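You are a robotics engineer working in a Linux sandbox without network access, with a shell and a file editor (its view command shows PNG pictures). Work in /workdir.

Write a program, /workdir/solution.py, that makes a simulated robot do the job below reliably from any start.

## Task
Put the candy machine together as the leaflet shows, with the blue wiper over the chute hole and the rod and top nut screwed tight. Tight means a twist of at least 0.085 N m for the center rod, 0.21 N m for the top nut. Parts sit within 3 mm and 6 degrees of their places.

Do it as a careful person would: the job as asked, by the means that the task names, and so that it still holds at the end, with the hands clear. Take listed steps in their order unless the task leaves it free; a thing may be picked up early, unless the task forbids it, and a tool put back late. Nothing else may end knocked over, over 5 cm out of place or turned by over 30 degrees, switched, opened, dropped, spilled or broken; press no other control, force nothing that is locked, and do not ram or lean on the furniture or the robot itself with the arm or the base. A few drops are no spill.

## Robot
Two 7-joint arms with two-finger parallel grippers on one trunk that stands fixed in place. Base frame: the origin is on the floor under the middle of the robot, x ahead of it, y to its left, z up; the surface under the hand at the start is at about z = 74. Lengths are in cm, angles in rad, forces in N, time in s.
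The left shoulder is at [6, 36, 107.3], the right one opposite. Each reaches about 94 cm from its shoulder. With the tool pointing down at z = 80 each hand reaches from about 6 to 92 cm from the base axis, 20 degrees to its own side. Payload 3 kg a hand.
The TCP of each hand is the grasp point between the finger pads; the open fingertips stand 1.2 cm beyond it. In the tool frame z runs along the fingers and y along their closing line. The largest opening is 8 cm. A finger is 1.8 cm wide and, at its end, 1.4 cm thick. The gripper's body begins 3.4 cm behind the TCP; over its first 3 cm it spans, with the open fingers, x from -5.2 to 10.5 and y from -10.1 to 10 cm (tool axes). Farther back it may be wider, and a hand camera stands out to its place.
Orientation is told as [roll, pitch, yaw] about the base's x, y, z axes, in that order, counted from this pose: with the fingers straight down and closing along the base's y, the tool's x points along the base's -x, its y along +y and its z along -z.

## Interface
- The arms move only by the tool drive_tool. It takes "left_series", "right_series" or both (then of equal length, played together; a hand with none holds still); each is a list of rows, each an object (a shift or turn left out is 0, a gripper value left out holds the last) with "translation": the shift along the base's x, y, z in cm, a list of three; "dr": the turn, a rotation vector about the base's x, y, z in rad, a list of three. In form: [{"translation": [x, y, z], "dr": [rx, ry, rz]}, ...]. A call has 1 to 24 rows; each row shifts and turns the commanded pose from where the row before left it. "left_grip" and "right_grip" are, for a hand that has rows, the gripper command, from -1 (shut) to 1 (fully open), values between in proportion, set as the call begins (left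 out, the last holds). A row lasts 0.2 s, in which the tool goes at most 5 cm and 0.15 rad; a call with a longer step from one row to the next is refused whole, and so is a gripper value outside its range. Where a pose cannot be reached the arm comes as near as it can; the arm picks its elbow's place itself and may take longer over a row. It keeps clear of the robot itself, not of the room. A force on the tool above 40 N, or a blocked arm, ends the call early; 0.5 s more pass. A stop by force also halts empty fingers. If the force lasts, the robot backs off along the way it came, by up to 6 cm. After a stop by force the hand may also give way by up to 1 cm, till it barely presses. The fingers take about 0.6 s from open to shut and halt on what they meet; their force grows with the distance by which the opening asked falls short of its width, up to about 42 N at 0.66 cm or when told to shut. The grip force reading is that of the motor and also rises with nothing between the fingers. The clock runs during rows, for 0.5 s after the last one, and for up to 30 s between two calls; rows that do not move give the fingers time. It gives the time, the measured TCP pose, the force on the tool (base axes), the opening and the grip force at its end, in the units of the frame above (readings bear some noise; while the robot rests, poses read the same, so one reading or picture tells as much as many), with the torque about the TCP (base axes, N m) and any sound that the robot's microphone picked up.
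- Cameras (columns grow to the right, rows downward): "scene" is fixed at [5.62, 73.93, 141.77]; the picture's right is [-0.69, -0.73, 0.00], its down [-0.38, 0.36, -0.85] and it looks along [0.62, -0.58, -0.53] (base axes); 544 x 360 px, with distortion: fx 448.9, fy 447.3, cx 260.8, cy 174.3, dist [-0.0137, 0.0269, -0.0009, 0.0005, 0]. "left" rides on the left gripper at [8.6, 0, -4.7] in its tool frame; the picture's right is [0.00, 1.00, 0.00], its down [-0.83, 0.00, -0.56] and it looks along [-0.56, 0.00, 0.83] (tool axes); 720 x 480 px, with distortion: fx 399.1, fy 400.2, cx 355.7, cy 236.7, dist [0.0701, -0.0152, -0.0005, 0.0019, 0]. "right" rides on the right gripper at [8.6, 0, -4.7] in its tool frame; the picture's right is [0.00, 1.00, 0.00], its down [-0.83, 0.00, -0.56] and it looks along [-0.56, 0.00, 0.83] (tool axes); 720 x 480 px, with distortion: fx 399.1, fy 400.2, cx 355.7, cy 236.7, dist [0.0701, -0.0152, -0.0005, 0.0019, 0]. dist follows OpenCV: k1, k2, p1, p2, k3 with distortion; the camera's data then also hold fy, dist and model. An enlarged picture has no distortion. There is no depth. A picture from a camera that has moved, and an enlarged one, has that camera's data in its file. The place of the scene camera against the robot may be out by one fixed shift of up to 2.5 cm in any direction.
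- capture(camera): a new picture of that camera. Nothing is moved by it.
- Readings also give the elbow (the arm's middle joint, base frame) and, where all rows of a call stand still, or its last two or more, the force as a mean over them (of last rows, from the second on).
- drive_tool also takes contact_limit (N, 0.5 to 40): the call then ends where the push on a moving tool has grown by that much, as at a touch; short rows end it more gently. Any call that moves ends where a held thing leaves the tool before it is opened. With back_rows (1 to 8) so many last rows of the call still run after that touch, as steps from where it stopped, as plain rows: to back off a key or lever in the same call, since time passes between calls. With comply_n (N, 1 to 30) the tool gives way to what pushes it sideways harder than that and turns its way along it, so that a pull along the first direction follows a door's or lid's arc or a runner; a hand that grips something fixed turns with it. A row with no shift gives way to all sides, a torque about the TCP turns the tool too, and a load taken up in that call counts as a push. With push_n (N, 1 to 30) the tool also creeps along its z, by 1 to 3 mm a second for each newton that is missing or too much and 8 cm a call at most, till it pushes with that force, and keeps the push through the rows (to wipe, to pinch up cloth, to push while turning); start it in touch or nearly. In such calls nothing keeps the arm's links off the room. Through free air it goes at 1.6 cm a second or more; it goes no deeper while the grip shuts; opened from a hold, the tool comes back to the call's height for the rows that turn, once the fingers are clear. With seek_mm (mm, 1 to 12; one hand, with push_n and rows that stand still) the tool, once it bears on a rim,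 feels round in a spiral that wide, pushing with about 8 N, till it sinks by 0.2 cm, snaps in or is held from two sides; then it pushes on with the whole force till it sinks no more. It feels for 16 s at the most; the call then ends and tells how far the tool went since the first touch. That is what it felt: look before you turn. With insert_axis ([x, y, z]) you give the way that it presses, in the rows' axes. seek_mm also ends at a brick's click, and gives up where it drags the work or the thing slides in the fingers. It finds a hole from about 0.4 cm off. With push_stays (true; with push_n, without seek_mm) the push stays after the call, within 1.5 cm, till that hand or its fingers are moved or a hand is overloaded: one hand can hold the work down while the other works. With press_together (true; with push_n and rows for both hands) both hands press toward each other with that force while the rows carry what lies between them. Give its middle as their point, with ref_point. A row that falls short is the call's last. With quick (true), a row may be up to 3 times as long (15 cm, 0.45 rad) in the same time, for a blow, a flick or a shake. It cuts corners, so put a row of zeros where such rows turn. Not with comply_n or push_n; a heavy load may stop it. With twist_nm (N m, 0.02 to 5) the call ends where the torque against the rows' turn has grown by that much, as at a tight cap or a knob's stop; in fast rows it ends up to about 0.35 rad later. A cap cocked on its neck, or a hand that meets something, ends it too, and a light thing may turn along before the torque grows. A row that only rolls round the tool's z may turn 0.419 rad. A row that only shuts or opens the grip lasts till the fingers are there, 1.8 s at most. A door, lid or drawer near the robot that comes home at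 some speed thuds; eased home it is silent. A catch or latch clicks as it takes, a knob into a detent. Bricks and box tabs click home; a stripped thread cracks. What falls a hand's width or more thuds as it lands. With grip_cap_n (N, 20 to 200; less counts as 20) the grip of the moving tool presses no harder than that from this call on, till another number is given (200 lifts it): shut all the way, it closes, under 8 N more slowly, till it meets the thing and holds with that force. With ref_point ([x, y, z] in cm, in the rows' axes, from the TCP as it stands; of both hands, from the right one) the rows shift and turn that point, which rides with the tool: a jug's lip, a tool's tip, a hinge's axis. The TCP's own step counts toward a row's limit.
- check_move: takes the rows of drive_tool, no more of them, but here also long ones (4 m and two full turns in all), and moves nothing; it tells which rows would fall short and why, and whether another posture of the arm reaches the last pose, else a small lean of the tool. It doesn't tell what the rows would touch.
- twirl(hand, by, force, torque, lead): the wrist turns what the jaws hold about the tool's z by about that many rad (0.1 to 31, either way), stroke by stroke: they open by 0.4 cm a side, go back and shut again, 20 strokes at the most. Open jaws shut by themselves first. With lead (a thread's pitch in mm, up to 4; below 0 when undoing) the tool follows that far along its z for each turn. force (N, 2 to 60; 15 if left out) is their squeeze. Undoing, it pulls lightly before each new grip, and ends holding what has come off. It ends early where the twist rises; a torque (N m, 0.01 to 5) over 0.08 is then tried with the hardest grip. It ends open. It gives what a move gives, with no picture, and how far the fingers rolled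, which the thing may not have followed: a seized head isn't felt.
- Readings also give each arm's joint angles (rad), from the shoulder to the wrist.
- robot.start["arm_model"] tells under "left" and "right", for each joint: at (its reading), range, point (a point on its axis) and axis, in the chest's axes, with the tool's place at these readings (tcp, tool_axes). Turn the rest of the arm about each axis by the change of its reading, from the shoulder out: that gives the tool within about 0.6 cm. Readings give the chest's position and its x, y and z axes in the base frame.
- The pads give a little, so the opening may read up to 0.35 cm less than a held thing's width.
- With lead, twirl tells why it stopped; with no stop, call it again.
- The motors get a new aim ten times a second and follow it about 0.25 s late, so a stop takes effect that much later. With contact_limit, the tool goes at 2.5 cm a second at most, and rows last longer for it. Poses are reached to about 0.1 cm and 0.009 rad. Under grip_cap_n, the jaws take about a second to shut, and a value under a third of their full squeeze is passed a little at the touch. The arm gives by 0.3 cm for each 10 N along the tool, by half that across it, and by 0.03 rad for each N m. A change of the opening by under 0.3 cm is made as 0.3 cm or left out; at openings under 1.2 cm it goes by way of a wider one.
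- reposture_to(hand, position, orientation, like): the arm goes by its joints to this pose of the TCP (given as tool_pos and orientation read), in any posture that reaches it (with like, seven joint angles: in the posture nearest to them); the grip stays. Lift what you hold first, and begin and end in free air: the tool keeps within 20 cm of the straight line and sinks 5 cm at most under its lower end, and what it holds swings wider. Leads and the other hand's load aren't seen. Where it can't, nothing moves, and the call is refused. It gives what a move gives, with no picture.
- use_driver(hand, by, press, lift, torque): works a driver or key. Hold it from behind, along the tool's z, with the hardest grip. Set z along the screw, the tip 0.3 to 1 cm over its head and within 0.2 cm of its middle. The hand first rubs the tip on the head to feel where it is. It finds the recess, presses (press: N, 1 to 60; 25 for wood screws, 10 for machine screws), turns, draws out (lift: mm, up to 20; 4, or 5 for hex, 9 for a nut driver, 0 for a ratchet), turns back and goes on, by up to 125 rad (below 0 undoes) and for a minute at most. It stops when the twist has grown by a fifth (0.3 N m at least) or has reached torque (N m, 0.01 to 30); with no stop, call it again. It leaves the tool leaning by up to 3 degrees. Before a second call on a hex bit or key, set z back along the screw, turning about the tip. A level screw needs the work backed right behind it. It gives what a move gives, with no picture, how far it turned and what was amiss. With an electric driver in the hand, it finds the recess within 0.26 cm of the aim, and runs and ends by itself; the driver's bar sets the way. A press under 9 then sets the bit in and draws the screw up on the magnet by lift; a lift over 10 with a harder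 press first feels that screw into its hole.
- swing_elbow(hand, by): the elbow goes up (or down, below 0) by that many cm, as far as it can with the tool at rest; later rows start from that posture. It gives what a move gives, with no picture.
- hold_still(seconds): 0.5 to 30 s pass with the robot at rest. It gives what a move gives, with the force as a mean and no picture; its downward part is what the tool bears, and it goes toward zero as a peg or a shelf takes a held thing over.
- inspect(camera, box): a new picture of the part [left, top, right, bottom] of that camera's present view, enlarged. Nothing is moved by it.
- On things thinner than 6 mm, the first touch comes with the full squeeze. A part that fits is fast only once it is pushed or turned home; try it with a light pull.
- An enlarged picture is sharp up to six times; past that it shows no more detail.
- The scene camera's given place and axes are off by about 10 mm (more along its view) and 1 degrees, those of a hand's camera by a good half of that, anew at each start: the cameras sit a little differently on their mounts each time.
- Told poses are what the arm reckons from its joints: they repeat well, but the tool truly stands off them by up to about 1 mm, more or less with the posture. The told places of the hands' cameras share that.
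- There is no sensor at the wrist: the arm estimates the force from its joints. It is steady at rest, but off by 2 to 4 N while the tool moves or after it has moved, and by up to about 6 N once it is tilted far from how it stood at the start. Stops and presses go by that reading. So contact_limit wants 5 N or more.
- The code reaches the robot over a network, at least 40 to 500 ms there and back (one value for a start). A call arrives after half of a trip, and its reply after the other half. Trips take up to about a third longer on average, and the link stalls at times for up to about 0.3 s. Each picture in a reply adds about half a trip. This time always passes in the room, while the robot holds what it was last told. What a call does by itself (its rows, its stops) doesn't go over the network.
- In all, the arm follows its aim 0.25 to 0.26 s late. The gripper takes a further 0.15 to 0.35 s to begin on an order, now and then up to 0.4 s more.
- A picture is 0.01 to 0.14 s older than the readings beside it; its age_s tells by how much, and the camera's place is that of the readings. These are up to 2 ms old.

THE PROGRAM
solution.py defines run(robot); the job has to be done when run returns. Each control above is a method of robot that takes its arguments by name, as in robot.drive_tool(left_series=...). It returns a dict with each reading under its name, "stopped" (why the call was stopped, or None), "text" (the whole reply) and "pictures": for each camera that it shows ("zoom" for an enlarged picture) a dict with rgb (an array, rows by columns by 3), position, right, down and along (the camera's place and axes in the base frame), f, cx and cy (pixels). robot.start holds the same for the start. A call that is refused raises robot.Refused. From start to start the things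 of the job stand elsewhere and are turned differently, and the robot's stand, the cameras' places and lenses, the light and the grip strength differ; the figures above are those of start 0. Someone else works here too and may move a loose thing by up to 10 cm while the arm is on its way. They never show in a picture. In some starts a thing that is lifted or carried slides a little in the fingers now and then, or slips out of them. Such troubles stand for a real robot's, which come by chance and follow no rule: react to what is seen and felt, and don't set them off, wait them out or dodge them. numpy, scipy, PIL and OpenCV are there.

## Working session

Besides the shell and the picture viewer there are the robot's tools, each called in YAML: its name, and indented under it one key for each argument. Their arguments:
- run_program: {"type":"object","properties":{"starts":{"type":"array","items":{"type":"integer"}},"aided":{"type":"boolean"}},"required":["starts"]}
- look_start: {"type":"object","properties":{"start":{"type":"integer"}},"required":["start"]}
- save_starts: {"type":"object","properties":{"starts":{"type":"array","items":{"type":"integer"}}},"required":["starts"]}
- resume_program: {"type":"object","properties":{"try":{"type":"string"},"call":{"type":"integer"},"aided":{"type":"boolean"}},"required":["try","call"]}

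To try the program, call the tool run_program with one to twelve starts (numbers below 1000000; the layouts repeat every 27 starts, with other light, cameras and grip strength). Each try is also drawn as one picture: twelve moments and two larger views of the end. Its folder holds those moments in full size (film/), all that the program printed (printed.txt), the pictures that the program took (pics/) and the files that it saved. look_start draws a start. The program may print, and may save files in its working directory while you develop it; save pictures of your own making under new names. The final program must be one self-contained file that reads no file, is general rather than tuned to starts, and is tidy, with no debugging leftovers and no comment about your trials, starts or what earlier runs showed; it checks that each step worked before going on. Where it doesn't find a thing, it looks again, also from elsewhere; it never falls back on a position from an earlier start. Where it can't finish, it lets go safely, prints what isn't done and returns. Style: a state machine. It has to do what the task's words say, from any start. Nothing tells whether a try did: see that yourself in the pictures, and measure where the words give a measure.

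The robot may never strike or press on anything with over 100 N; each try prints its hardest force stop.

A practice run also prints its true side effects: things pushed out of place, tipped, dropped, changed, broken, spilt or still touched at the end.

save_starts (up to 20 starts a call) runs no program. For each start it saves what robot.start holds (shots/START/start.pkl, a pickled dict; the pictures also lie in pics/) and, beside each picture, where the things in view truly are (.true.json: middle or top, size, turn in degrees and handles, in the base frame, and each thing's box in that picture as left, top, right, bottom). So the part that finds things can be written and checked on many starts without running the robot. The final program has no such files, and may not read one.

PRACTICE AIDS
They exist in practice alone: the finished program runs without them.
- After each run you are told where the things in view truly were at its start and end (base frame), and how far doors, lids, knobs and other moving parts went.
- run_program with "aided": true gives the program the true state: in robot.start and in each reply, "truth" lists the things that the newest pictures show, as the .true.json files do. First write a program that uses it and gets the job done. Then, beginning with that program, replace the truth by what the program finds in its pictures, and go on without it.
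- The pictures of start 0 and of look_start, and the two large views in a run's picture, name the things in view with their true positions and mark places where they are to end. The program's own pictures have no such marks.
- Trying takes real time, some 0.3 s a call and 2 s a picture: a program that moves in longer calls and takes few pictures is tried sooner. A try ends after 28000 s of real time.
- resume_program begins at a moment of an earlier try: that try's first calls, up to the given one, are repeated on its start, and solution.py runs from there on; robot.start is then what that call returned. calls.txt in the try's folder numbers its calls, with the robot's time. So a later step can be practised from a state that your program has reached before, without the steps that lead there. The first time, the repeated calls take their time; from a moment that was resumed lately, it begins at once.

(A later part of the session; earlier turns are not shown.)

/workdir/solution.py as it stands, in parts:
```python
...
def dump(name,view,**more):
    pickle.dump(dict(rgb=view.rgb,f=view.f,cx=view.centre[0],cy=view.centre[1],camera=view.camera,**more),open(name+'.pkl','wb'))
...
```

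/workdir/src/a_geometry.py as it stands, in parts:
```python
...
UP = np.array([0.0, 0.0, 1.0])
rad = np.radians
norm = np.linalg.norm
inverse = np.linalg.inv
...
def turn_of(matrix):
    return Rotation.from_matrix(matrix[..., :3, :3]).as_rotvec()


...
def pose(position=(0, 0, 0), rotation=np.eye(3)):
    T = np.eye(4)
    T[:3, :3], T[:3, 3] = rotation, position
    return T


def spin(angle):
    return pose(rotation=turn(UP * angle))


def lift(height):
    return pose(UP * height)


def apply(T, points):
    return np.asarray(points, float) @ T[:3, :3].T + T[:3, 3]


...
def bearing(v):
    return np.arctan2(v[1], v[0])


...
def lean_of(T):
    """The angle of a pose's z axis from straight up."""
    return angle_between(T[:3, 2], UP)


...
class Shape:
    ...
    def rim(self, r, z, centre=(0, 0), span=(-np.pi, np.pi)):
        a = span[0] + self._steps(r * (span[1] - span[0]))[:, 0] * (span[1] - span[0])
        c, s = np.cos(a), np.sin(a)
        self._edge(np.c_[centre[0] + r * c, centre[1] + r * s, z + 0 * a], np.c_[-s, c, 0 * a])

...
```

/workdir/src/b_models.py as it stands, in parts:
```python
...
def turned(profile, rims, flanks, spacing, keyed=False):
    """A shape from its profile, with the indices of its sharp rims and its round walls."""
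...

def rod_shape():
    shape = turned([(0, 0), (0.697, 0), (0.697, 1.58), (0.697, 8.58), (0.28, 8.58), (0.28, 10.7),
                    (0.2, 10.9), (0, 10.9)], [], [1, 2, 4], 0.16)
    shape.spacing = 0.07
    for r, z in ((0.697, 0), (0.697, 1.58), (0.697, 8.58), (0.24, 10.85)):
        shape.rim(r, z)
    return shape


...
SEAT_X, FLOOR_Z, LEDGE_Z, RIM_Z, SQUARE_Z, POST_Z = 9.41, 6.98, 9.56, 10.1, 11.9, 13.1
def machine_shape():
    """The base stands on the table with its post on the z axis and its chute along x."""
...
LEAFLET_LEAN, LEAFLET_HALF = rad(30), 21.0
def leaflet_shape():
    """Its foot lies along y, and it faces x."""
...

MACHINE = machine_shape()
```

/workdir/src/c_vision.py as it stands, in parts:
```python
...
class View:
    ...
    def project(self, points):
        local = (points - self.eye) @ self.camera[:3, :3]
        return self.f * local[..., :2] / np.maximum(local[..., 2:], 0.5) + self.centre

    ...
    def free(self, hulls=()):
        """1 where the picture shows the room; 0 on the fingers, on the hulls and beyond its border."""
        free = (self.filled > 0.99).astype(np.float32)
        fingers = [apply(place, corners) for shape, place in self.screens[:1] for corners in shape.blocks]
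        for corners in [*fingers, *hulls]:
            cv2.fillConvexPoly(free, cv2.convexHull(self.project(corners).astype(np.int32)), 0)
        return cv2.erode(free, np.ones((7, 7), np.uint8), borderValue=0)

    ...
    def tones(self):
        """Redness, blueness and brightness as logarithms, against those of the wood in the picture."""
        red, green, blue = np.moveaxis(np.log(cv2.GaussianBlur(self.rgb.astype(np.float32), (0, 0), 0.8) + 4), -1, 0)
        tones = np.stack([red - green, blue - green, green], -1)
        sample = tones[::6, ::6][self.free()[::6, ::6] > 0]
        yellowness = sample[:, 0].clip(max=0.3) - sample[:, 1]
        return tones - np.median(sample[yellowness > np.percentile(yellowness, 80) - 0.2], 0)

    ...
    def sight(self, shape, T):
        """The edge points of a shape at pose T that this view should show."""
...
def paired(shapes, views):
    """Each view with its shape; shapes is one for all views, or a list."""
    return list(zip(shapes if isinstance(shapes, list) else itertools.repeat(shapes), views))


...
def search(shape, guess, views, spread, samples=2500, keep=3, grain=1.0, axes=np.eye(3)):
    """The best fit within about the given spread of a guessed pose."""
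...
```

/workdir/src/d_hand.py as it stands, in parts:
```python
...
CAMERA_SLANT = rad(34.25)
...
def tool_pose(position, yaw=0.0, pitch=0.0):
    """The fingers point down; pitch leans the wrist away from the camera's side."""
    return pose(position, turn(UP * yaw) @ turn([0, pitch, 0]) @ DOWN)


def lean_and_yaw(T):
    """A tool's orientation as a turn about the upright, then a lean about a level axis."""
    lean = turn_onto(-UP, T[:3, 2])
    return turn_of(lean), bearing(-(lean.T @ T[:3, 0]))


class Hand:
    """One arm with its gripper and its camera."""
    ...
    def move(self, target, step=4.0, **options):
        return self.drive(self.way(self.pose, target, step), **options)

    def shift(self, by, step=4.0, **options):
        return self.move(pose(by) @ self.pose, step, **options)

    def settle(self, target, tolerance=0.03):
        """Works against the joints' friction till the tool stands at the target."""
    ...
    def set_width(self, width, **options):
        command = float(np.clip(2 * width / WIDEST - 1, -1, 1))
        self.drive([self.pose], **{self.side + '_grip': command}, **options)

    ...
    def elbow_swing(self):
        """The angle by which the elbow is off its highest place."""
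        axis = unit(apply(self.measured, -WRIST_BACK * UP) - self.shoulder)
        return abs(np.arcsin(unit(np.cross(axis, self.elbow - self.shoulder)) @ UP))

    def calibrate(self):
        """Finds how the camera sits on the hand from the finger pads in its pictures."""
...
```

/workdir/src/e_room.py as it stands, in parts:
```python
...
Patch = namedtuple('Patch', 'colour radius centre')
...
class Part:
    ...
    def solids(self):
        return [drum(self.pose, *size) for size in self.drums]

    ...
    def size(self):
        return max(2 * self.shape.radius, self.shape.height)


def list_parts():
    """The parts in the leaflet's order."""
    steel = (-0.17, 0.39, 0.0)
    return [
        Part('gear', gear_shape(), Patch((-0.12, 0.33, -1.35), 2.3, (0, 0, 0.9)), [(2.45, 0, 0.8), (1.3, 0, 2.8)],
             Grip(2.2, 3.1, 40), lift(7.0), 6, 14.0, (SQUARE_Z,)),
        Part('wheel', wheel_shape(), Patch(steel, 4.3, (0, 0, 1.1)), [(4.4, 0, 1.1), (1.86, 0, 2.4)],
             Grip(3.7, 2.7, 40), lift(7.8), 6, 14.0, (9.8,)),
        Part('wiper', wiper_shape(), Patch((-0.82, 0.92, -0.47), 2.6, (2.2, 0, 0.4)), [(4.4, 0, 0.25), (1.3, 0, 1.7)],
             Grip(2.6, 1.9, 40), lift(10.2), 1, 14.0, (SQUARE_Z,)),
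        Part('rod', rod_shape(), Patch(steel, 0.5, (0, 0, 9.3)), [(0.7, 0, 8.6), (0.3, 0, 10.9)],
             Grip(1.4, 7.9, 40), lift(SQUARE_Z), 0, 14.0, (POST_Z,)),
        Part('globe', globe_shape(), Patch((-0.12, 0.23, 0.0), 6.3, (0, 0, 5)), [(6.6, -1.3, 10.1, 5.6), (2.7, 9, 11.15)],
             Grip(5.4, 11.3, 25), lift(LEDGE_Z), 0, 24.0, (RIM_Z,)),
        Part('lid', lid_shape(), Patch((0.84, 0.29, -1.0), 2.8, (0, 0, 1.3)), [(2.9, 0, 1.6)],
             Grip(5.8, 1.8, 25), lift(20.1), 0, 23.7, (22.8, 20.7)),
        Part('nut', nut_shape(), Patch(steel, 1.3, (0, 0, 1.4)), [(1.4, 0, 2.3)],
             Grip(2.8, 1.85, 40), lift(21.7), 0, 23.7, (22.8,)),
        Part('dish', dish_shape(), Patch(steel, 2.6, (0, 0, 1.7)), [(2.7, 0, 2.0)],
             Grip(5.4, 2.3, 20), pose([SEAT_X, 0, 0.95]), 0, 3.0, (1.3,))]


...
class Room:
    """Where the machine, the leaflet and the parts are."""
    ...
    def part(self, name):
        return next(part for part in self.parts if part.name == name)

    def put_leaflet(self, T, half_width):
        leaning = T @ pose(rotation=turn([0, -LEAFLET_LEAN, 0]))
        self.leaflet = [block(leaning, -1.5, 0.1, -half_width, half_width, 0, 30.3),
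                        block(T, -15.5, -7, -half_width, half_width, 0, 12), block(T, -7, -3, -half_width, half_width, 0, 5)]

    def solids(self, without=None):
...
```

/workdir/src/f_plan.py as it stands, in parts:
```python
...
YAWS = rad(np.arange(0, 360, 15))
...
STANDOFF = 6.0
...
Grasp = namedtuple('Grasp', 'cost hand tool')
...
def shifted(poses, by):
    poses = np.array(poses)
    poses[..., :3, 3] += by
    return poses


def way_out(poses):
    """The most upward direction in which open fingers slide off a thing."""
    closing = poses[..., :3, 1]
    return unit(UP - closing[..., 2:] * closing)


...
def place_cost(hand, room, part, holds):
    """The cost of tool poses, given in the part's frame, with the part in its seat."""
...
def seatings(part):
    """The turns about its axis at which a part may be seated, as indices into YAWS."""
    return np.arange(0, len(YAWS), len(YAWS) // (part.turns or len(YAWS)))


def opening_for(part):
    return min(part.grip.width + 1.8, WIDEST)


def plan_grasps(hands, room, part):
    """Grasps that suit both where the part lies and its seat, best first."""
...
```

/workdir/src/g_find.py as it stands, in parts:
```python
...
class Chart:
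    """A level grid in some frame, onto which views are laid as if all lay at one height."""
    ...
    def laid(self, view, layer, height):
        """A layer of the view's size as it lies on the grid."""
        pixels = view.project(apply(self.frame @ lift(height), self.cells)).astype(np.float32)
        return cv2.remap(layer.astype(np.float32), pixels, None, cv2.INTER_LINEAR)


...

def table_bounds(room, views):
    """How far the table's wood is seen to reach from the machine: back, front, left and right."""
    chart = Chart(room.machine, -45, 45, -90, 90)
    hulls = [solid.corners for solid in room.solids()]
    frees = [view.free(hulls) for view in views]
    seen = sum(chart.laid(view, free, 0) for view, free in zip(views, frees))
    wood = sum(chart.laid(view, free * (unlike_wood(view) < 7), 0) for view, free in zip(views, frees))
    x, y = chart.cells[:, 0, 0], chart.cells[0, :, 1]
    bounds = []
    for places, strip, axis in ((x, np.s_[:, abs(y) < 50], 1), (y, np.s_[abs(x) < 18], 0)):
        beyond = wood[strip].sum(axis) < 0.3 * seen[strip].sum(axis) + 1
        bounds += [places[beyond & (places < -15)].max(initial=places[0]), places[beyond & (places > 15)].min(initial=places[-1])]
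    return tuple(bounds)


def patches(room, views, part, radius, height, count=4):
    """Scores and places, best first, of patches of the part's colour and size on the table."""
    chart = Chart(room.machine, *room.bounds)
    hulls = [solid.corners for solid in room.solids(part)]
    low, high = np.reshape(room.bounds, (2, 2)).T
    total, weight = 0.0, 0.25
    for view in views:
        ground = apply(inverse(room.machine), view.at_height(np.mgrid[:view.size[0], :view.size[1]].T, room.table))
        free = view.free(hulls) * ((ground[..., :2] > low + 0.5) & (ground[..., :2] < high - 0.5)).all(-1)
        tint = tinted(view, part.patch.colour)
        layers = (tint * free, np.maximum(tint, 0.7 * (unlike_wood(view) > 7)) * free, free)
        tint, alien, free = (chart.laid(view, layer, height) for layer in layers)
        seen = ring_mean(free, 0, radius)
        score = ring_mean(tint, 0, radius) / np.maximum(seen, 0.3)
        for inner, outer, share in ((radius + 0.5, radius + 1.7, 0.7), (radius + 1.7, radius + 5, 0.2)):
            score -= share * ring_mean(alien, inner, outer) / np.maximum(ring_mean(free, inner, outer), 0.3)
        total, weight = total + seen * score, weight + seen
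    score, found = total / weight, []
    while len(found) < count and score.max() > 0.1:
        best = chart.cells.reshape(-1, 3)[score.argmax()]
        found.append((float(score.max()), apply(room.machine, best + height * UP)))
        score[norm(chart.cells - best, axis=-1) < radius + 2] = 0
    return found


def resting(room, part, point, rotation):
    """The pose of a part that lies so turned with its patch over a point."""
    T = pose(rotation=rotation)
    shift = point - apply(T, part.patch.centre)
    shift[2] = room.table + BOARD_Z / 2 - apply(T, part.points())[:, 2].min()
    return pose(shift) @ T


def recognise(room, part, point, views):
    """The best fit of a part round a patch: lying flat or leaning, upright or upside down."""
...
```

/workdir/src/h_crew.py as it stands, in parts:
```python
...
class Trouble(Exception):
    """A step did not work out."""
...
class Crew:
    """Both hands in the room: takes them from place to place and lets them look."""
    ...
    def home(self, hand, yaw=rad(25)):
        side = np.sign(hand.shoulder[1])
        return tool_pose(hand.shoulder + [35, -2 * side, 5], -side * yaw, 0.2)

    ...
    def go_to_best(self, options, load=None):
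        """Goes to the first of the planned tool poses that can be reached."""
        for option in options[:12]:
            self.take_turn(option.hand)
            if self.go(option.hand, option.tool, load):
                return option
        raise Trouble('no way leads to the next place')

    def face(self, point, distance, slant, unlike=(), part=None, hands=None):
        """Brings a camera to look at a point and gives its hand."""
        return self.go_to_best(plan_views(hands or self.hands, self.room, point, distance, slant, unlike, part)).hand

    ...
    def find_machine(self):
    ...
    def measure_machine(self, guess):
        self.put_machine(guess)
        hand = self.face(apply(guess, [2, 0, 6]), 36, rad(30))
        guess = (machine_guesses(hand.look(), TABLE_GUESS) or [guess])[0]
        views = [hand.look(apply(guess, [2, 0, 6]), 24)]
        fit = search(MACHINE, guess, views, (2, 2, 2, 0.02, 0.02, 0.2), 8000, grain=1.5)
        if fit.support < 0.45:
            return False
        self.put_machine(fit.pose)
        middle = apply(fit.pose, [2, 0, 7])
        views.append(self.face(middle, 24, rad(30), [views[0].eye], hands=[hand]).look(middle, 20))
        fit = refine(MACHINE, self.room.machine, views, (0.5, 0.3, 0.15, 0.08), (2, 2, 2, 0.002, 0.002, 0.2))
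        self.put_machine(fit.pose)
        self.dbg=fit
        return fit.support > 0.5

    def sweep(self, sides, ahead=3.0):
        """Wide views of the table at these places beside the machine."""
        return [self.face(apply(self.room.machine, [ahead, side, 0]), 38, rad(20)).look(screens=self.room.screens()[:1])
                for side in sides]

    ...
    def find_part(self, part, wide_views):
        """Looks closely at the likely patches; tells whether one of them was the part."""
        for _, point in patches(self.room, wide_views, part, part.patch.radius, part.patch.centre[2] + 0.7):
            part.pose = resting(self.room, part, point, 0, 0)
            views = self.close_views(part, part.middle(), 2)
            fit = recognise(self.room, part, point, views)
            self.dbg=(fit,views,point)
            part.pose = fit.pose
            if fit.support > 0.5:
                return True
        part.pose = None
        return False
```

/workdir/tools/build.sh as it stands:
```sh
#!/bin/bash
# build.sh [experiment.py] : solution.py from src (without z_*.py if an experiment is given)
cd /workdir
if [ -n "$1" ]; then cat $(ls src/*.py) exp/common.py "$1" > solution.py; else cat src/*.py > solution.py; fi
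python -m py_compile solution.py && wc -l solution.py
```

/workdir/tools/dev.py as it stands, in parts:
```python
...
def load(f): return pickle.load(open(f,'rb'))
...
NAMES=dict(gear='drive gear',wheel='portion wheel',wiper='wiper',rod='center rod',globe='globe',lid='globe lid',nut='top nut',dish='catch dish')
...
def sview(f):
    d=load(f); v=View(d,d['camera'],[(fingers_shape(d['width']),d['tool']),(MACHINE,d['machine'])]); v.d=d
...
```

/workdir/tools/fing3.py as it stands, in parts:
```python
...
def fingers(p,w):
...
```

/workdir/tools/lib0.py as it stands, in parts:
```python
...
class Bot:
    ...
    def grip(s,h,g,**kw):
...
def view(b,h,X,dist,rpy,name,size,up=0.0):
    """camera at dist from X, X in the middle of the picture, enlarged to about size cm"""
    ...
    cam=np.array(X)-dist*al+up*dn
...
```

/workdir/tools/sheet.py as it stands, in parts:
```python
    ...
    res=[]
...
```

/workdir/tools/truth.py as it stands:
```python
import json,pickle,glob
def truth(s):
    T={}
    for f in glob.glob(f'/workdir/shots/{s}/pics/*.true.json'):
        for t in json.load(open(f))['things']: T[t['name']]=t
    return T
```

```bash
cd /workdir; python - <<'E'
p='src/g_find.py'; s=open(p).read()
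i=s.index('def table_bounds('); j=s.index('def patches(')
s=s[:i]+'''def table_bounds(room, views):
    """How far the table is seen to reach from the machine: back, front, left and right."""
    chart = Chart(room.machine, -45, 45, -90, 90)
    frees = [view.free(solid.corners for solid in room.solids()) for view in views]
    seen = sum(chart.laid(view, free, 0) for view, free in zip(views, frees))
    blueness = sum(chart.laid(view, free * view.tones[..., 1], 0) for view, free in zip(views, frees))
    blueness = np.where(seen > 0.5, blueness / np.maximum(seen, 0.5), np.nan)
    x, y = chart.cells[:, 0, 0], chart.cells[0, :, 1]
    bounds = []
    for places, lines in ((x, blueness[:, abs(y) < 50]), (y, blueness[abs(x) < 18].T)):
        profile = np.array([np.nanpercentile(line, 20) if np.isfinite(line).sum() > 20 else 9 for line in lines])
        for outward in (-1, 1):
            edges = (profile - np.roll(profile, 4 * outward) > 0.09) & (outward * places > 16)
            bounds.append(outward * float(abs(places[edges]).min(initial=places[-1])))
    return tuple(bounds)


'''+s[j:]
open(p,'w').write(s)
p='src/e_room.py'; s=open(p).read()
s=s.replace("steel = (-0.17, 0.39, 0.0)","steel = (-0.18, 0.44, -0.05)").replace("Patch((-0.12, 0.33, -1.35)","Patch((-0.16, 0.44, -1.5)").replace("Patch(steel, 4.3,","Patch((-0.18, 0.45, 0.3), 4.3,")
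open(p,'w').write(s)
E
cat > /tmp/t1.py <<'E'
from dev import *
for s in (2,14,20):
    V=[sview(f'runs/010_start{s}/s{k}.pkl') for k in range(4)]
    room=Room(); room.machine=V[0].d['machine']; room.put_leaflet(load(f'runs/010_start{s}/leaflet.pkl'),21.3)
    room.bounds=table_bounds(room,V); print(s,room.bounds)
    for p in room.parts:
        P=patches(room,V,p,p.patch.radius,p.patch.centre[2]+0.7); c=np.array(truth(s)[NAMES[p.name]]['centre'])
        print(' ',p.name,[(round(a,2),round(float(norm((b-c)[:2])),1)) for a,b in P])
E
tools/py /tmp/t1.py
```

```text
2 (-31.0, 22.25, -55.0, 43.25)
  gear [(0.84, 0.4), (0.65, 52.7), (0.41, 71.7), (0.29, 62.5)]
  wheel [(0.41, 0.2), (0.36, 59.7), (0.35, 37.7), (0.3, 60.8)]
  wiper [(0.73, 0.7), (0.24, 58.2)]
  rod [(0.83, 0.3), (0.68, 22.4), (0.53, 78.1), (0.52, 75.1)]
  globe [(0.74, 0.5), (0.27, 67.9), (0.21, 53.6), (0.21, 26.4)]
  lid [(0.87, 0.2), (0.25, 21.4), (0.12, 15.3)]
  nut [(0.51, 0.5), (0.49, 40.5), (0.4, 23.4), (0.35, 38.1)]
  dish [(0.76, 0.2), (0.35, 29.3), (0.34, 35.4), (0.32, 22.8)]
14 (-30.25, 22.25, -55.0, 65.0)
  gear [(0.84, 0.4), (0.65, 46.1), (0.37, 74.6), (0.31, 73.2)]
  wheel [(0.49, 0.3), (0.42, 58.4), (0.33, 34.4), (0.25, 60.5)]
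  wiper [(0.67, 0.6), (0.23, 55.9), (0.14, 10.2)]
  rod [(0.82, 0.4), (0.73, 13.5), (0.57, 78.2), (0.56, 91.3)]
  globe [(0.72, 0.3), (0.27, 52.3), (0.24, 27.0), (0.24, 60.6)]
  lid [(0.87, 0.0), (0.35, 18.6), (0.11, 12.1), (0.1, 46.7)]
  nut [(0.78, 0.3), (0.51, 47.7), (0.42, 16.4), (0.41, 18.9)]
  dish [(0.75, 0.5), (0.42, 24.6), (0.39, 33.7), (0.36, 31.3)]
20 (-30.25, 22.5, -54.75, 65.0)
  gear [(0.75, 26.2), (0.72, 0.5), (0.39, 48.2), (0.36, 18.8)]
  wheel [(0.72, 0.4), (0.36, 53.1), (0.34, 36.8), (0.21, 55.2)]
  wiper [(0.66, 0.5), (0.28, 54.9), (0.12, 29.1)]
  rod [(0.8, 0.3), (0.57, 75.0), (0.55, 19.2), (0.54, 72.5)]
  globe [(0.58, 0.3), (0.37, 55.1), (0.21, 59.2), (0.19, 18.3)]
  lid [(0.8, 0.2), (0.29, 32.5)]
  nut [(0.77, 0.4), (0.58, 66.1), (0.55, 48.1), (0.45, 16.8)]
  dish [(0.83, 0.2), (0.46, 35.2), (0.46, 18.9), (0.38, 22.4)]
```

```bash
cd /workdir; python - <<'E'
p='src/g_find.py'; s=open(p).read()
s=s.replace('''            edges = (profile - np.roll(profile, 4 * outward) > 0.09) & (outward * places > 16)
''','''            before = np.maximum(np.roll(profile, 4 * outward), np.median(profile[abs(places) < 20]))
            edges = (profile > before + 0.09) & (outward * places > 16)
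''')
open(p,'w').write(s)
E
tools/py /tmp/t1.py | grep -v '^ '; python - <<'E'
import json
for s in (0,5):
    import glob
    d=json.load(open(f'/workdir/shots/{s}/pics/000_scene.true.json')); 
    print(d.keys())
    for t in d['things']: print({k:v for k,v in t.items() if k!='box'})
    break
E
```

```text
2 (-31.0, 22.25, -55.0, 65.25)
14 (-30.25, 22.25, -55.0, 65.0)
20 (-30.25, 22.5, -54.75, 65.0)
dict_keys(['time_s', 'things'])
{'name': 'drive gear', 'centre': [59.2, -18.5, 76.3], 'size': [4.9, 4.9, 2.8], 'yaw': -175.0, 'tilt': 0, 'foot_top_z': [74.9, 77.7]}
{'name': 'portion wheel', 'centre': [67.2, -5.4, 76.1], 'size': [8.8, 8.7, 2.4], 'yaw': 81.0, 'tilt': 0, 'foot_top_z': [74.9, 77.3]}
{'name': 'wiper', 'centre': [67.3, -31.2, 75.8], 'size': [7.6, 5.7, 1.7], 'yaw': -75.0, 'tilt': 0, 'foot_top_z': [74.9, 76.6]}
{'name': 'globe', 'centre': [73.5, 50.7, 80.5], 'size': [13.2, 13.2, 11.2], 'yaw': 146.0, 'tilt': 0, 'foot_top_z': [74.9, 86.1]}
{'name': 'globe lid', 'centre': [73.6, 23.8, 75.7], 'size': [5.8, 5.8, 1.6], 'yaw': 106.0, 'tilt': 0, 'foot_top_z': [74.9, 76.5]}
{'name': 'catch dish', 'centre': [60.3, 25.9, 75.9], 'size': [5.4, 5.4, 2.0], 'yaw': -144.0, 'tilt': 0, 'foot_top_z': [74.9, 76.9]}
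{'name': 'center rod', 'centre': [74.1, -28.4, 80.3], 'size': [1.4, 1.4, 10.9], 'yaw': 2.0, 'tilt': 0, 'foot_top_z': [74.9, 85.8]}
{'name': 'top nut', 'centre': [80.1, 0.3, 75.1], 'size': [2.8, 2.7, 2.3], 'yaw': 89.0, 'tilt': 0, 'foot_top_z': [74.0, 76.3]}
{'name': 'wheel board', 'centre': [68.6, -17.6, 75.1], 'size': [31.0, 20.0, 2.3], 'yaw': -88.0, 'tilt': 0, 'foot_top_z': [74.0, 76.3]}
{'name': 'candy machine base', 'centre': [70.8, 10.2, 80.5], 'size': [12.7, 19.2, 13.1], 'yaw': -90.0, 'tilt': 0, 'foot_top_z': [74.0, 87.1]}
{'name': 'candy machine handle', 'centre': [74.0, 3.4, 78.1], 'moves': 'turns', 'axis': [0.0, -1.0, 0.0], 'pivot': [74.0, 4.2, 78.1], 'now': -720.0, 'shut_open': [-720.0, 720.0]}
{'name': 'globe board', 'centre': [67.5, 38.5, 74.4], 'size': [31.0, 20.0, 0.9], 'yaw': -92.0, 'tilt': 0, 'foot_top_z': [74.0, 74.9]}
```

```bash
cd /workdir; python - <<'E'
p='src/b_models.py'; s=open(p).read()
s=s.replace('''def rod_shape():
    shape = turned([(0, 0), (0.697, 0), (0.697, 1.58), (0.697, 8.58), (0.28, 8.58), (0.28, 10.7),
                    (0.2, 10.9), (0, 10.9)], [], [1, 2, 4], 0.16)
    shape.spacing = 0.07
    for r, z in ((0.697, 0), (0.697, 1.58), (0.697, 8.58), (0.24, 10.85)):
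        shape.rim(r, z)
    return shape
''','''def rod_shape(foot=0.0):
    profile = [(0, 0), (0.697, 0), (0.697, 1.58), (0.697, 8.58), (0.28, 8.58), (0.28, 10.7), (0.2, 10.9), (0, 10.9)]
    shape = turned(np.add(profile, (0, foot)), [], [1, 2, 4], 0.16)
    shape.spacing = 0.07
    for r, z in ((0.697, 0), (0.697, 1.58), (0.697, 8.58), (0.24, 10.85)):
        shape.rim(r, foot + z)
    return shape
''')
s=s.replace("MACHINE = machine_shape()\n","MACHINE = machine_shape()\nFITTED_ROD = rod_shape(SQUARE_Z)\n")
open(p,'w').write(s)

p='src/h_crew.py'; s=open(p).read()
s=s.replace("        self.dbg=fit\n","").replace("            self.dbg=(fit,views,point)\n","")
i=s.index('    def sweep(')
s=s[:i]+'''    def sweep(self, sides=(38, 15, -15, -38), ahead=3.0):
        """Wide views of the table at these places beside the machine."""
        return [self.face(apply(self.room.machine, [ahead, side, 0]), 38, rad(20)).look(screens=self.room.screens()[:1])
                for side in sides]

    def find_leaflet(self, views):
        T = self.room.machine
        fit = search(leaflet_shape(), T @ pose([-10.5, 0, 0]), views, (2, 15, 0.1, 0.002, 0.002, 0.1), 8000,
                     grain=2.5, axes=T[:3, :3])
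        if fit.support > 0.45:
            self.room.put_leaflet(pose([*fit.pose[:2, 3], T[2, 3]]) @ spin(bearing(fit.pose[:3, 0])), LEAFLET_HALF + 0.3)

    def close_views(self, part, point, count):
        """Enlarged views of a place from several sides."""
        views = []
        for _ in range(count):
            hand = self.face(point, 22 + part.size(), rad(30), [view.eye for view in views], part)
            views.append(hand.look(point, part.size() + 3.5, self.room.screens(part)))
        return views

    def find_part(self, part, wide_views):
        """Looks closely at the likely patches; tells whether one of them was the part."""
        part.pose = None
        for _, point in patches(self.room, wide_views, part, part.patch.radius, part.patch.centre[2] + 0.7):
            middle = apply(resting(self.room, part, point, np.eye(3)), part.shape.middle)
            fit = recognise(self.room, part, point, self.close_views(part, middle, 2))
            if fit.support > 0.5:
                part.pose = fit.pose
                return True
        return False


'''
open(p,'w').write(s)
E
cat > src/i_work.py <<'E'
# ---------------------------------------------------------------- handling the parts

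TOUCH = 7.0
SLIDE = (0.4, 0.04, 0.4, 0.02, 0.15, 0.05)


class Worker(Crew):
    """Picks parts up and fits them. hold is the pose of the held part in the tool frame."""

    def __init__(self, robot):
        super().__init__(robot)
        self.hand = self.hold = None

    def held_pose(self):
        return self.hand.measured @ self.hold

    def tool_for(self, place):
        return place @ inverse(self.hold)

    def pick(self, part):
        for hand in self.hands:
            hand.set_width(opening_for(part))
        grasps = plan_grasps(self.hands, self.room, part)
        if not grasps:
            raise Trouble(f'no grasp suits the {part.name}')
        near = self.go_to_best([g._replace(tool=shifted(g.tool, STANDOFF * way_out(g.tool))) for g in grasps])
        hand = self.hand = near.hand
        self.hold = inverse(shifted(near.tool, -STANDOFF * way_out(near.tool))) @ part.pose
        view = hand.look(part.middle(), part.size() + 2, self.room.screens(part))
        fit = refine(part.shape, part.pose, [view], spread=(0.1, 0.1, 0.05, 0.02, 0.02, 0.05))
        if fit.support < 0.45:
            raise Trouble(f'the {part.name} is no longer where it was')
        part.pose = fit.pose
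        if hand.move(self.tool_for(part.pose), 0.5, contact_limit=TOUCH):
            hand.move(near.tool, 1.0)
            raise Trouble(f'the fingers touched something on their way to the {part.name}')
        self.hold = inverse(hand.measured) @ part.pose
        hand.set_width(0, grip_cap_n=part.grip.force)
        if abs(hand.width - part.grip.width + 0.1) > 0.4:
            raise Trouble(f'the fingers missed the {part.name}')
        hand.shift(2.5 * (part.pose[:3, 2] if part.name == 'rod' else UP), 0.4, contact_limit=15)
        hand.shift(4 * UP, 1.5)
        self.sight_load(part)

    def sight_load(self, part):
        """Finds how the part sits in the fingers."""
        hand = self.hand
        view = hand.look(apply(self.held_pose(), part.shape.middle), part.size() + 1)
        fit = search(part.shape, self.held_pose(), [view], SLIDE, 1500, grain=0.5, axes=hand.measured[:3, :3])
        if fit.support < 0.4:
            raise Trouble(f'the {part.name} is not in the fingers as it should be')
        part.pose, self.hold = fit.pose, inverse(hand.measured) @ fit.pose

    def sight_machine(self, part):
        """Measures the machine anew from where the hand is, so that the camera's errors cancel."""
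        room, hand = self.room, self.hand
        screens = room.screens()[1:]
        post, tip = (FITTED_ROD, 21.5) if room.part('rod').placed else (MACHINE, 11.5)
        views = [hand.look(apply(room.machine, [2, 0, 7]), 20, screens),
                 hand.look(apply(room.machine, tip * UP), 6, screens)]
        fit = refine([MACHINE, post], room.machine, views, (0.3, 0.15, 0.08, 0.05), (0.3, 0.3, 0.1, 0.002, 0.002, 0.02))
        if fit.support < 0.4:
            raise Trouble('the base is no longer where it was')
        return fit.pose

    def carry(self, part):
        """Takes the part over its seat, and gives the seat's pose."""
        holds = np.array([spin(yaw) for yaw in YAWS[seatings(part)]]) @ inverse(self.hold)
        costs = place_cost(self.hand, self.room, part, holds)
        over = part.above + 3.5 - part.seat[2, 3]
        options = [Grasp(cost, self.hand, shifted(self.room.machine @ part.seat @ hold, over * UP))
                   for cost, hold in zip(costs, holds) if np.isfinite(cost)]
        tool = self.go_to_best(sorted(options, key=lambda option: option.cost), part).tool
        seat = inverse(self.room.machine) @ shifted(tool, -over * UP) @ self.hold
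        self.sight_load(part)
        return self.sight_machine(part) @ seat

    def lower(self, part, seat):
        """Lowers the part over each close fit and into its seat."""
        hand = self.hand

        def tool_at(height):
            return self.tool_for(shifted(seat, (height - part.seat[2, 3]) * UP))

        hand.move(tool_at(part.above), 1.0)
        for gate in part.gates:
            if hand.move(tool_at(gate + 0.3), 0.4, contact_limit=TOUCH):
                break
            hand.settle(tool_at(gate + 0.3))
            if hand.shift(-min(0.8, gate + 0.5 - part.seat[2, 3]) * UP, 0.1, contact_limit=TOUCH):
                break
        else:
            depth = (self.held_pose() - seat)[2, 3]
            hand.shift(-(depth - 0.2) * UP, 0.3, contact_limit=TOUCH) or hand.shift(-0.7 * UP, 0.05, contact_limit=TOUCH)
        return (self.held_pose() - seat)[2, 3]

    def let_go(self, part):
        hand = self.hand
        part.pose = self.held_pose()
        hand.set_width(part.grip.width + 1.0)
        hand.shift(STANDOFF * way_out(hand.pose), 1.0)

    def check_seat(self, part):
        room = self.room
        views = [self.hand.look(part.middle(), part.size() + 2, room.screens(part))]
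        fit = refine(part.shape, part.pose, views, spread=(0.2, 0.2, 0.3, 0.05, 0.05, 0.1))
        part.pose, part.placed = fit.pose, True
        return fit


E
cat > exp/common.py <<'E'

import pickle, time, functools, traceback
np.set_printoptions(precision=3,suppress=True,linewidth=200)
_n=[0]; LOG=open('log.txt','w'); _depth=[0]; _room=[None]
def log(*a): print(*a,file=LOG,flush=True)
def keep(name,view,items=(),gamma=0.7):
    im=(255*(view.rgb[:,:,::-1]/255.)**gamma).astype(np.uint8).copy()
    for k,(shape,T) in enumerate(items):
        for u,v in view.project(apply(T,view.sight(shape,T).points)): cv2.circle(im,(int(u*16),int(v*16)),20,[(0,255,0),(255,0,255),(255,255,0),(0,255,255)][k%4],-1,cv2.LINE_AA,4)
    cv2.imwrite(f'k{view.n:03d}_{name}.jpg',im)
def show(T): return f"{T[:3,3].round(3)} lean {np.degrees(lean_of(T)):.1f}@{np.degrees(bearing(T[:3,2])):.0f} yaw {np.degrees(bearing(T[:3,0])):.1f}"
def aimed(hand,X,dist,yaw,slant):
    R=tool_pose([0,0,0],yaw,CAMERA_SLANT-slant); C=R@hand.mount
    return pose(np.array(X)-dist*C[:3,2]-C[:3,3])@R
def _name(shape):
    if isinstance(shape,list): shape=shape[0]
    if shape is MACHINE: return 'machine'
    if shape is FITTED_ROD: return 'fittedrod'
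    for p in _room[0].parts:
        if p.shape is shape: return p.name
    return 'other'
_look=Hand.look
def look(self,point=None,size=None,screens=()):
    v=_look(self,point,size,screens); _n[0]+=1; v.n=_n[0]
    pickle.dump(dict(png=cv2.imencode('.png',v.rgb)[1],wide=point is None,f=v.f,cx=v.centre[0],cy=v.centre[1],camera=v.camera,tool=self.measured,width=self.width,side=self.side,
        screens=[(_name(s),T) for s,T in screens],machine=_room[0].machine,poses={p.name:p.pose for p in _room[0].parts},point=point),open(f'v{v.n:03d}.pkl','wb'))
    return v
Hand.look=look
def _fitlog(fn,isrec=False):
    @functools.wraps(fn)
    def w(*a,**k):
        _depth[0]+=1; t=time.process_time()
        try: fit=fn(*a,**k)
        finally: _depth[0]-=1
        if _depth[0]==0:
            shapes,guess,views=(a[1].shape,None,a[3]) if isrec else a[:3]
            if hasattr(views[0],'n'):
                d='' if guess is None or np.ndim(guess)!=2 else f'd {(fit.pose-guess)[:3,3].round(3)} r {np.degrees(turn_of(fit.pose@inverse(guess))).round(1)}'
                log(f'  {fn.__name__} {_name(shapes)} v{[v.n for v in views]} s={fit.support:.2f} {show(fit.pose)} {d} ({time.process_time()-t:.1f}s)')
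                pickle.dump(dict(name=_name(shapes),fn=fn.__name__,guess=a[2] if isrec else guess,fit=fit.pose,support=fit.support,views=[v.n for v in views]),open(f'f{views[-1].n:03d}_{fn.__name__}.pkl','wb'))
                for s,v in paired(shapes,views): keep(_name(s),v,[(s,fit.pose)])
        return fit
    return w
refine=_fitlog(refine); search=_fitlog(search); recognise=_fitlog(recognise,True); search_among=_fitlog(search_among)
_drive=Hand.drive; _own=Hand.own_move
def _state(h): return f"t={h.reply['t']:.0f} at {h.measured[:3,3].round(2)} w={h.width:.2f} F={h.force.round(1)} M={h.torque.round(2)}"
def drive(self,path,**k):
    r=_drive(self,path,**k)
    if k or r or self.width<7.5: log(f'    {self.side[0]} drive{len(path)} {k or ""} {_state(self)} off {(self.measured-path[-1])[:3,3].round(2)}',(r or '')[:110])
    return r
def own_move(self,control,**k):
    r=_own(self,control,**k); log(f'    {self.side[0]} {control} {k} {_state(self)} stopped={r["stopped"]} |',[l for l in r['text'].split('\n') if not l.startswith(('left','right','chest','t:'))]); return r
Hand.drive=drive; Hand.own_move=own_move
def _steplog(cls,name):
    fn=getattr(cls,name)
    def w(self,*a,**k):
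        _room[0]=self.room; log(name,*[x.name for x in a if isinstance(x,Part)])
        try: return fn(self,*a,**k)
        except Trouble as e: log('  TROUBLE in',name,e); raise
    setattr(cls,name,w)
for _c in (Crew,Worker):
    for _m in list(vars(_c)):
        if callable(vars(_c)[_m]) and _m not in ('__init__','home','park','go','take_turn','go_to_best','face','put_machine','held_pose','tool_for','close_views','sight_load','sight_machine'): _steplog(_c,_m)
_go=Crew.go
def go(self,hand,target,load=None):
    r=_go(self,hand,target,load); ly=lean_and_yaw(target)
    log(f'    {hand.side[0]} go {r} {target[:3,3].round(1)} lean {np.degrees(norm(ly[0])):.0f} yaw {np.degrees(ly[1]):.0f} off {norm((hand.measured-target)[:3,3]):.2f} swing {np.degrees(hand.elbow_swing()):.0f} j={hand.joints.round(1)}'); return r
Crew.go=go
def begin(robot):
    c=Worker(robot); _room[0]=c.room
    for h in c.hands:
        h.move(shifted(h.pose,UP*max(0,110-h.pose[2,3]))); h.move(c.home(h))
        s=h.calibrate(); h.set_width(8); log(h.side,'cal',round(s,2),h.mount[:3,3])
    c.find_machine()
    return c
def survey(c,names=('wiper','lid','globe','dish','wheel','gear','rod','nut')):
    V=c.sweep(); c.find_leaflet(V); c.room.bounds=table_bounds(c.room,V); log(c.room.bounds)
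    for n in names: c.find_part(c.room.part(n),V)
def save_state(c,name):
    pickle.dump(dict(machine=c.room.machine,leaflet=[(inverse(s.into),s.half) for s in c.room.leaflet],bounds=c.room.bounds,parts={p.name:(p.pose,p.placed,p.seat) for p in c.room.parts},mounts=[h.mount for h in c.hands],lens=[h.lens for h in c.hands],shoulder=[h.shoulder for h in c.hands],
       hand=c.hand and c.hand.side,hold=c.hold),open(name+'.state','wb')); log('STATE',name,'t',c.hands[0].reply['t'],c.hands[1].reply['t'])
E
cat > exp/e4.py <<'E'
def run(robot):
    c=begin(robot); survey(c); save_state(c,'survey')
    for p in c.room.parts[:3]:
        c.pick(p); seat=c.carry(p); log('seat',show(seat)); d=c.lower(p,seat); log('depth',d)
        if d>0.3: return
        c.let_go(p); c.check_seat(p); log('rel',show(inverse(c.room.machine)@p.pose))
        if p.name=='gear': w=c.room.part('wheel'); w.seat=lift(7.8)@spin(bearing((inverse(c.room.machine)@p.pose)[:3,0]))
        save_state(c,p.name)
    p=c.room.part('rod'); c.pick(p); seat=c.carry(p); log('seat',show(seat)); save_state(c,'rodhover'); pickle.dump(seat,open('seat.pkl','wb'))
E
tools/build.sh exp/e4.py
```

```text
1583 solution.py
```

run_program:
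  starts: [14]

```text
start 14: the program ran to its end; ended at 345 s after 268 calls; force stops 0; side effects: candy rod is still touched; picture: runs/011_start14/film.png
truly, at the start (base frame, cm): drive gear middle [58.5, -17.8, 75.4], turned 171.0 degrees; portion wheel middle [62.3, -5.1, 76.0], turned 160.0 degrees; wiper middle [61.7, -27.5, 75.6], turned 114.0 degrees; globe middle [72.9, 49.8, 80.5], turned -85.0 degrees; globe lid middle [74.5, 25.7, 75.7], turned 125.0 degrees; catch dish middle [58.5, 28.4, 75.6], turned 105.0 degrees; center rod middle [77.4, -27.7, 80.3], turned -2.0 degrees; top nut middle [79.8, -14.4, 76.0], turned 135.0 degrees; candy machine base middle [70.8, 10.2, 80.5], turned -90.0 degrees; candy machine handle middle [74.0, 3.4, 78.1], turned to -720.0 degrees (shut -720.0, open 720.0); wheel board middle [72.7, -16.5, 75.1], turned -92.0 degrees; globe board middle [71.1, 38.1, 74.4], turned -99.0 degrees
truly, at the end (base frame, cm): drive gear middle [74.0, 10.2, 82.4], turned 150.0 degrees; portion wheel middle [74.0, 10.2, 83.0], turned -90.0 degrees; wiper middle [72.4, 10.1, 85.1], turned -89.0 degrees; globe middle [72.9, 49.8, 80.5], turned -85.0 degrees; globe lid middle [74.5, 25.7, 75.7], turned 125.0 degrees; catch dish middle [58.5, 28.4, 75.6], turned 105.0 degrees; center rod middle [74.0, 10.2, 96.9], turned 123.0 degrees; top nut middle [79.8, -14.5, 76.0], turned 135.0 degrees; candy machine base middle [70.8, 10.2, 80.5], turned -90.0 degrees; candy machine handle middle [74.0, 3.4, 78.1], turned to -720.0 degrees (shut -720.0, open 720.0); candy machine leaflet middle [94.6, 10.2, 87.3], turned -90.0 degrees; wheel board middle [72.7, -16.6, 75.1], turned -92.0 degrees; globe board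 middle [71.1, 38.1, 74.4], turned -99.0 degrees
truly, parts that move: candy machine handle turns from -720 (shut) to 720 (open) degrees: -720 at the start, -720 to -720 on the way, -720 at the end
```

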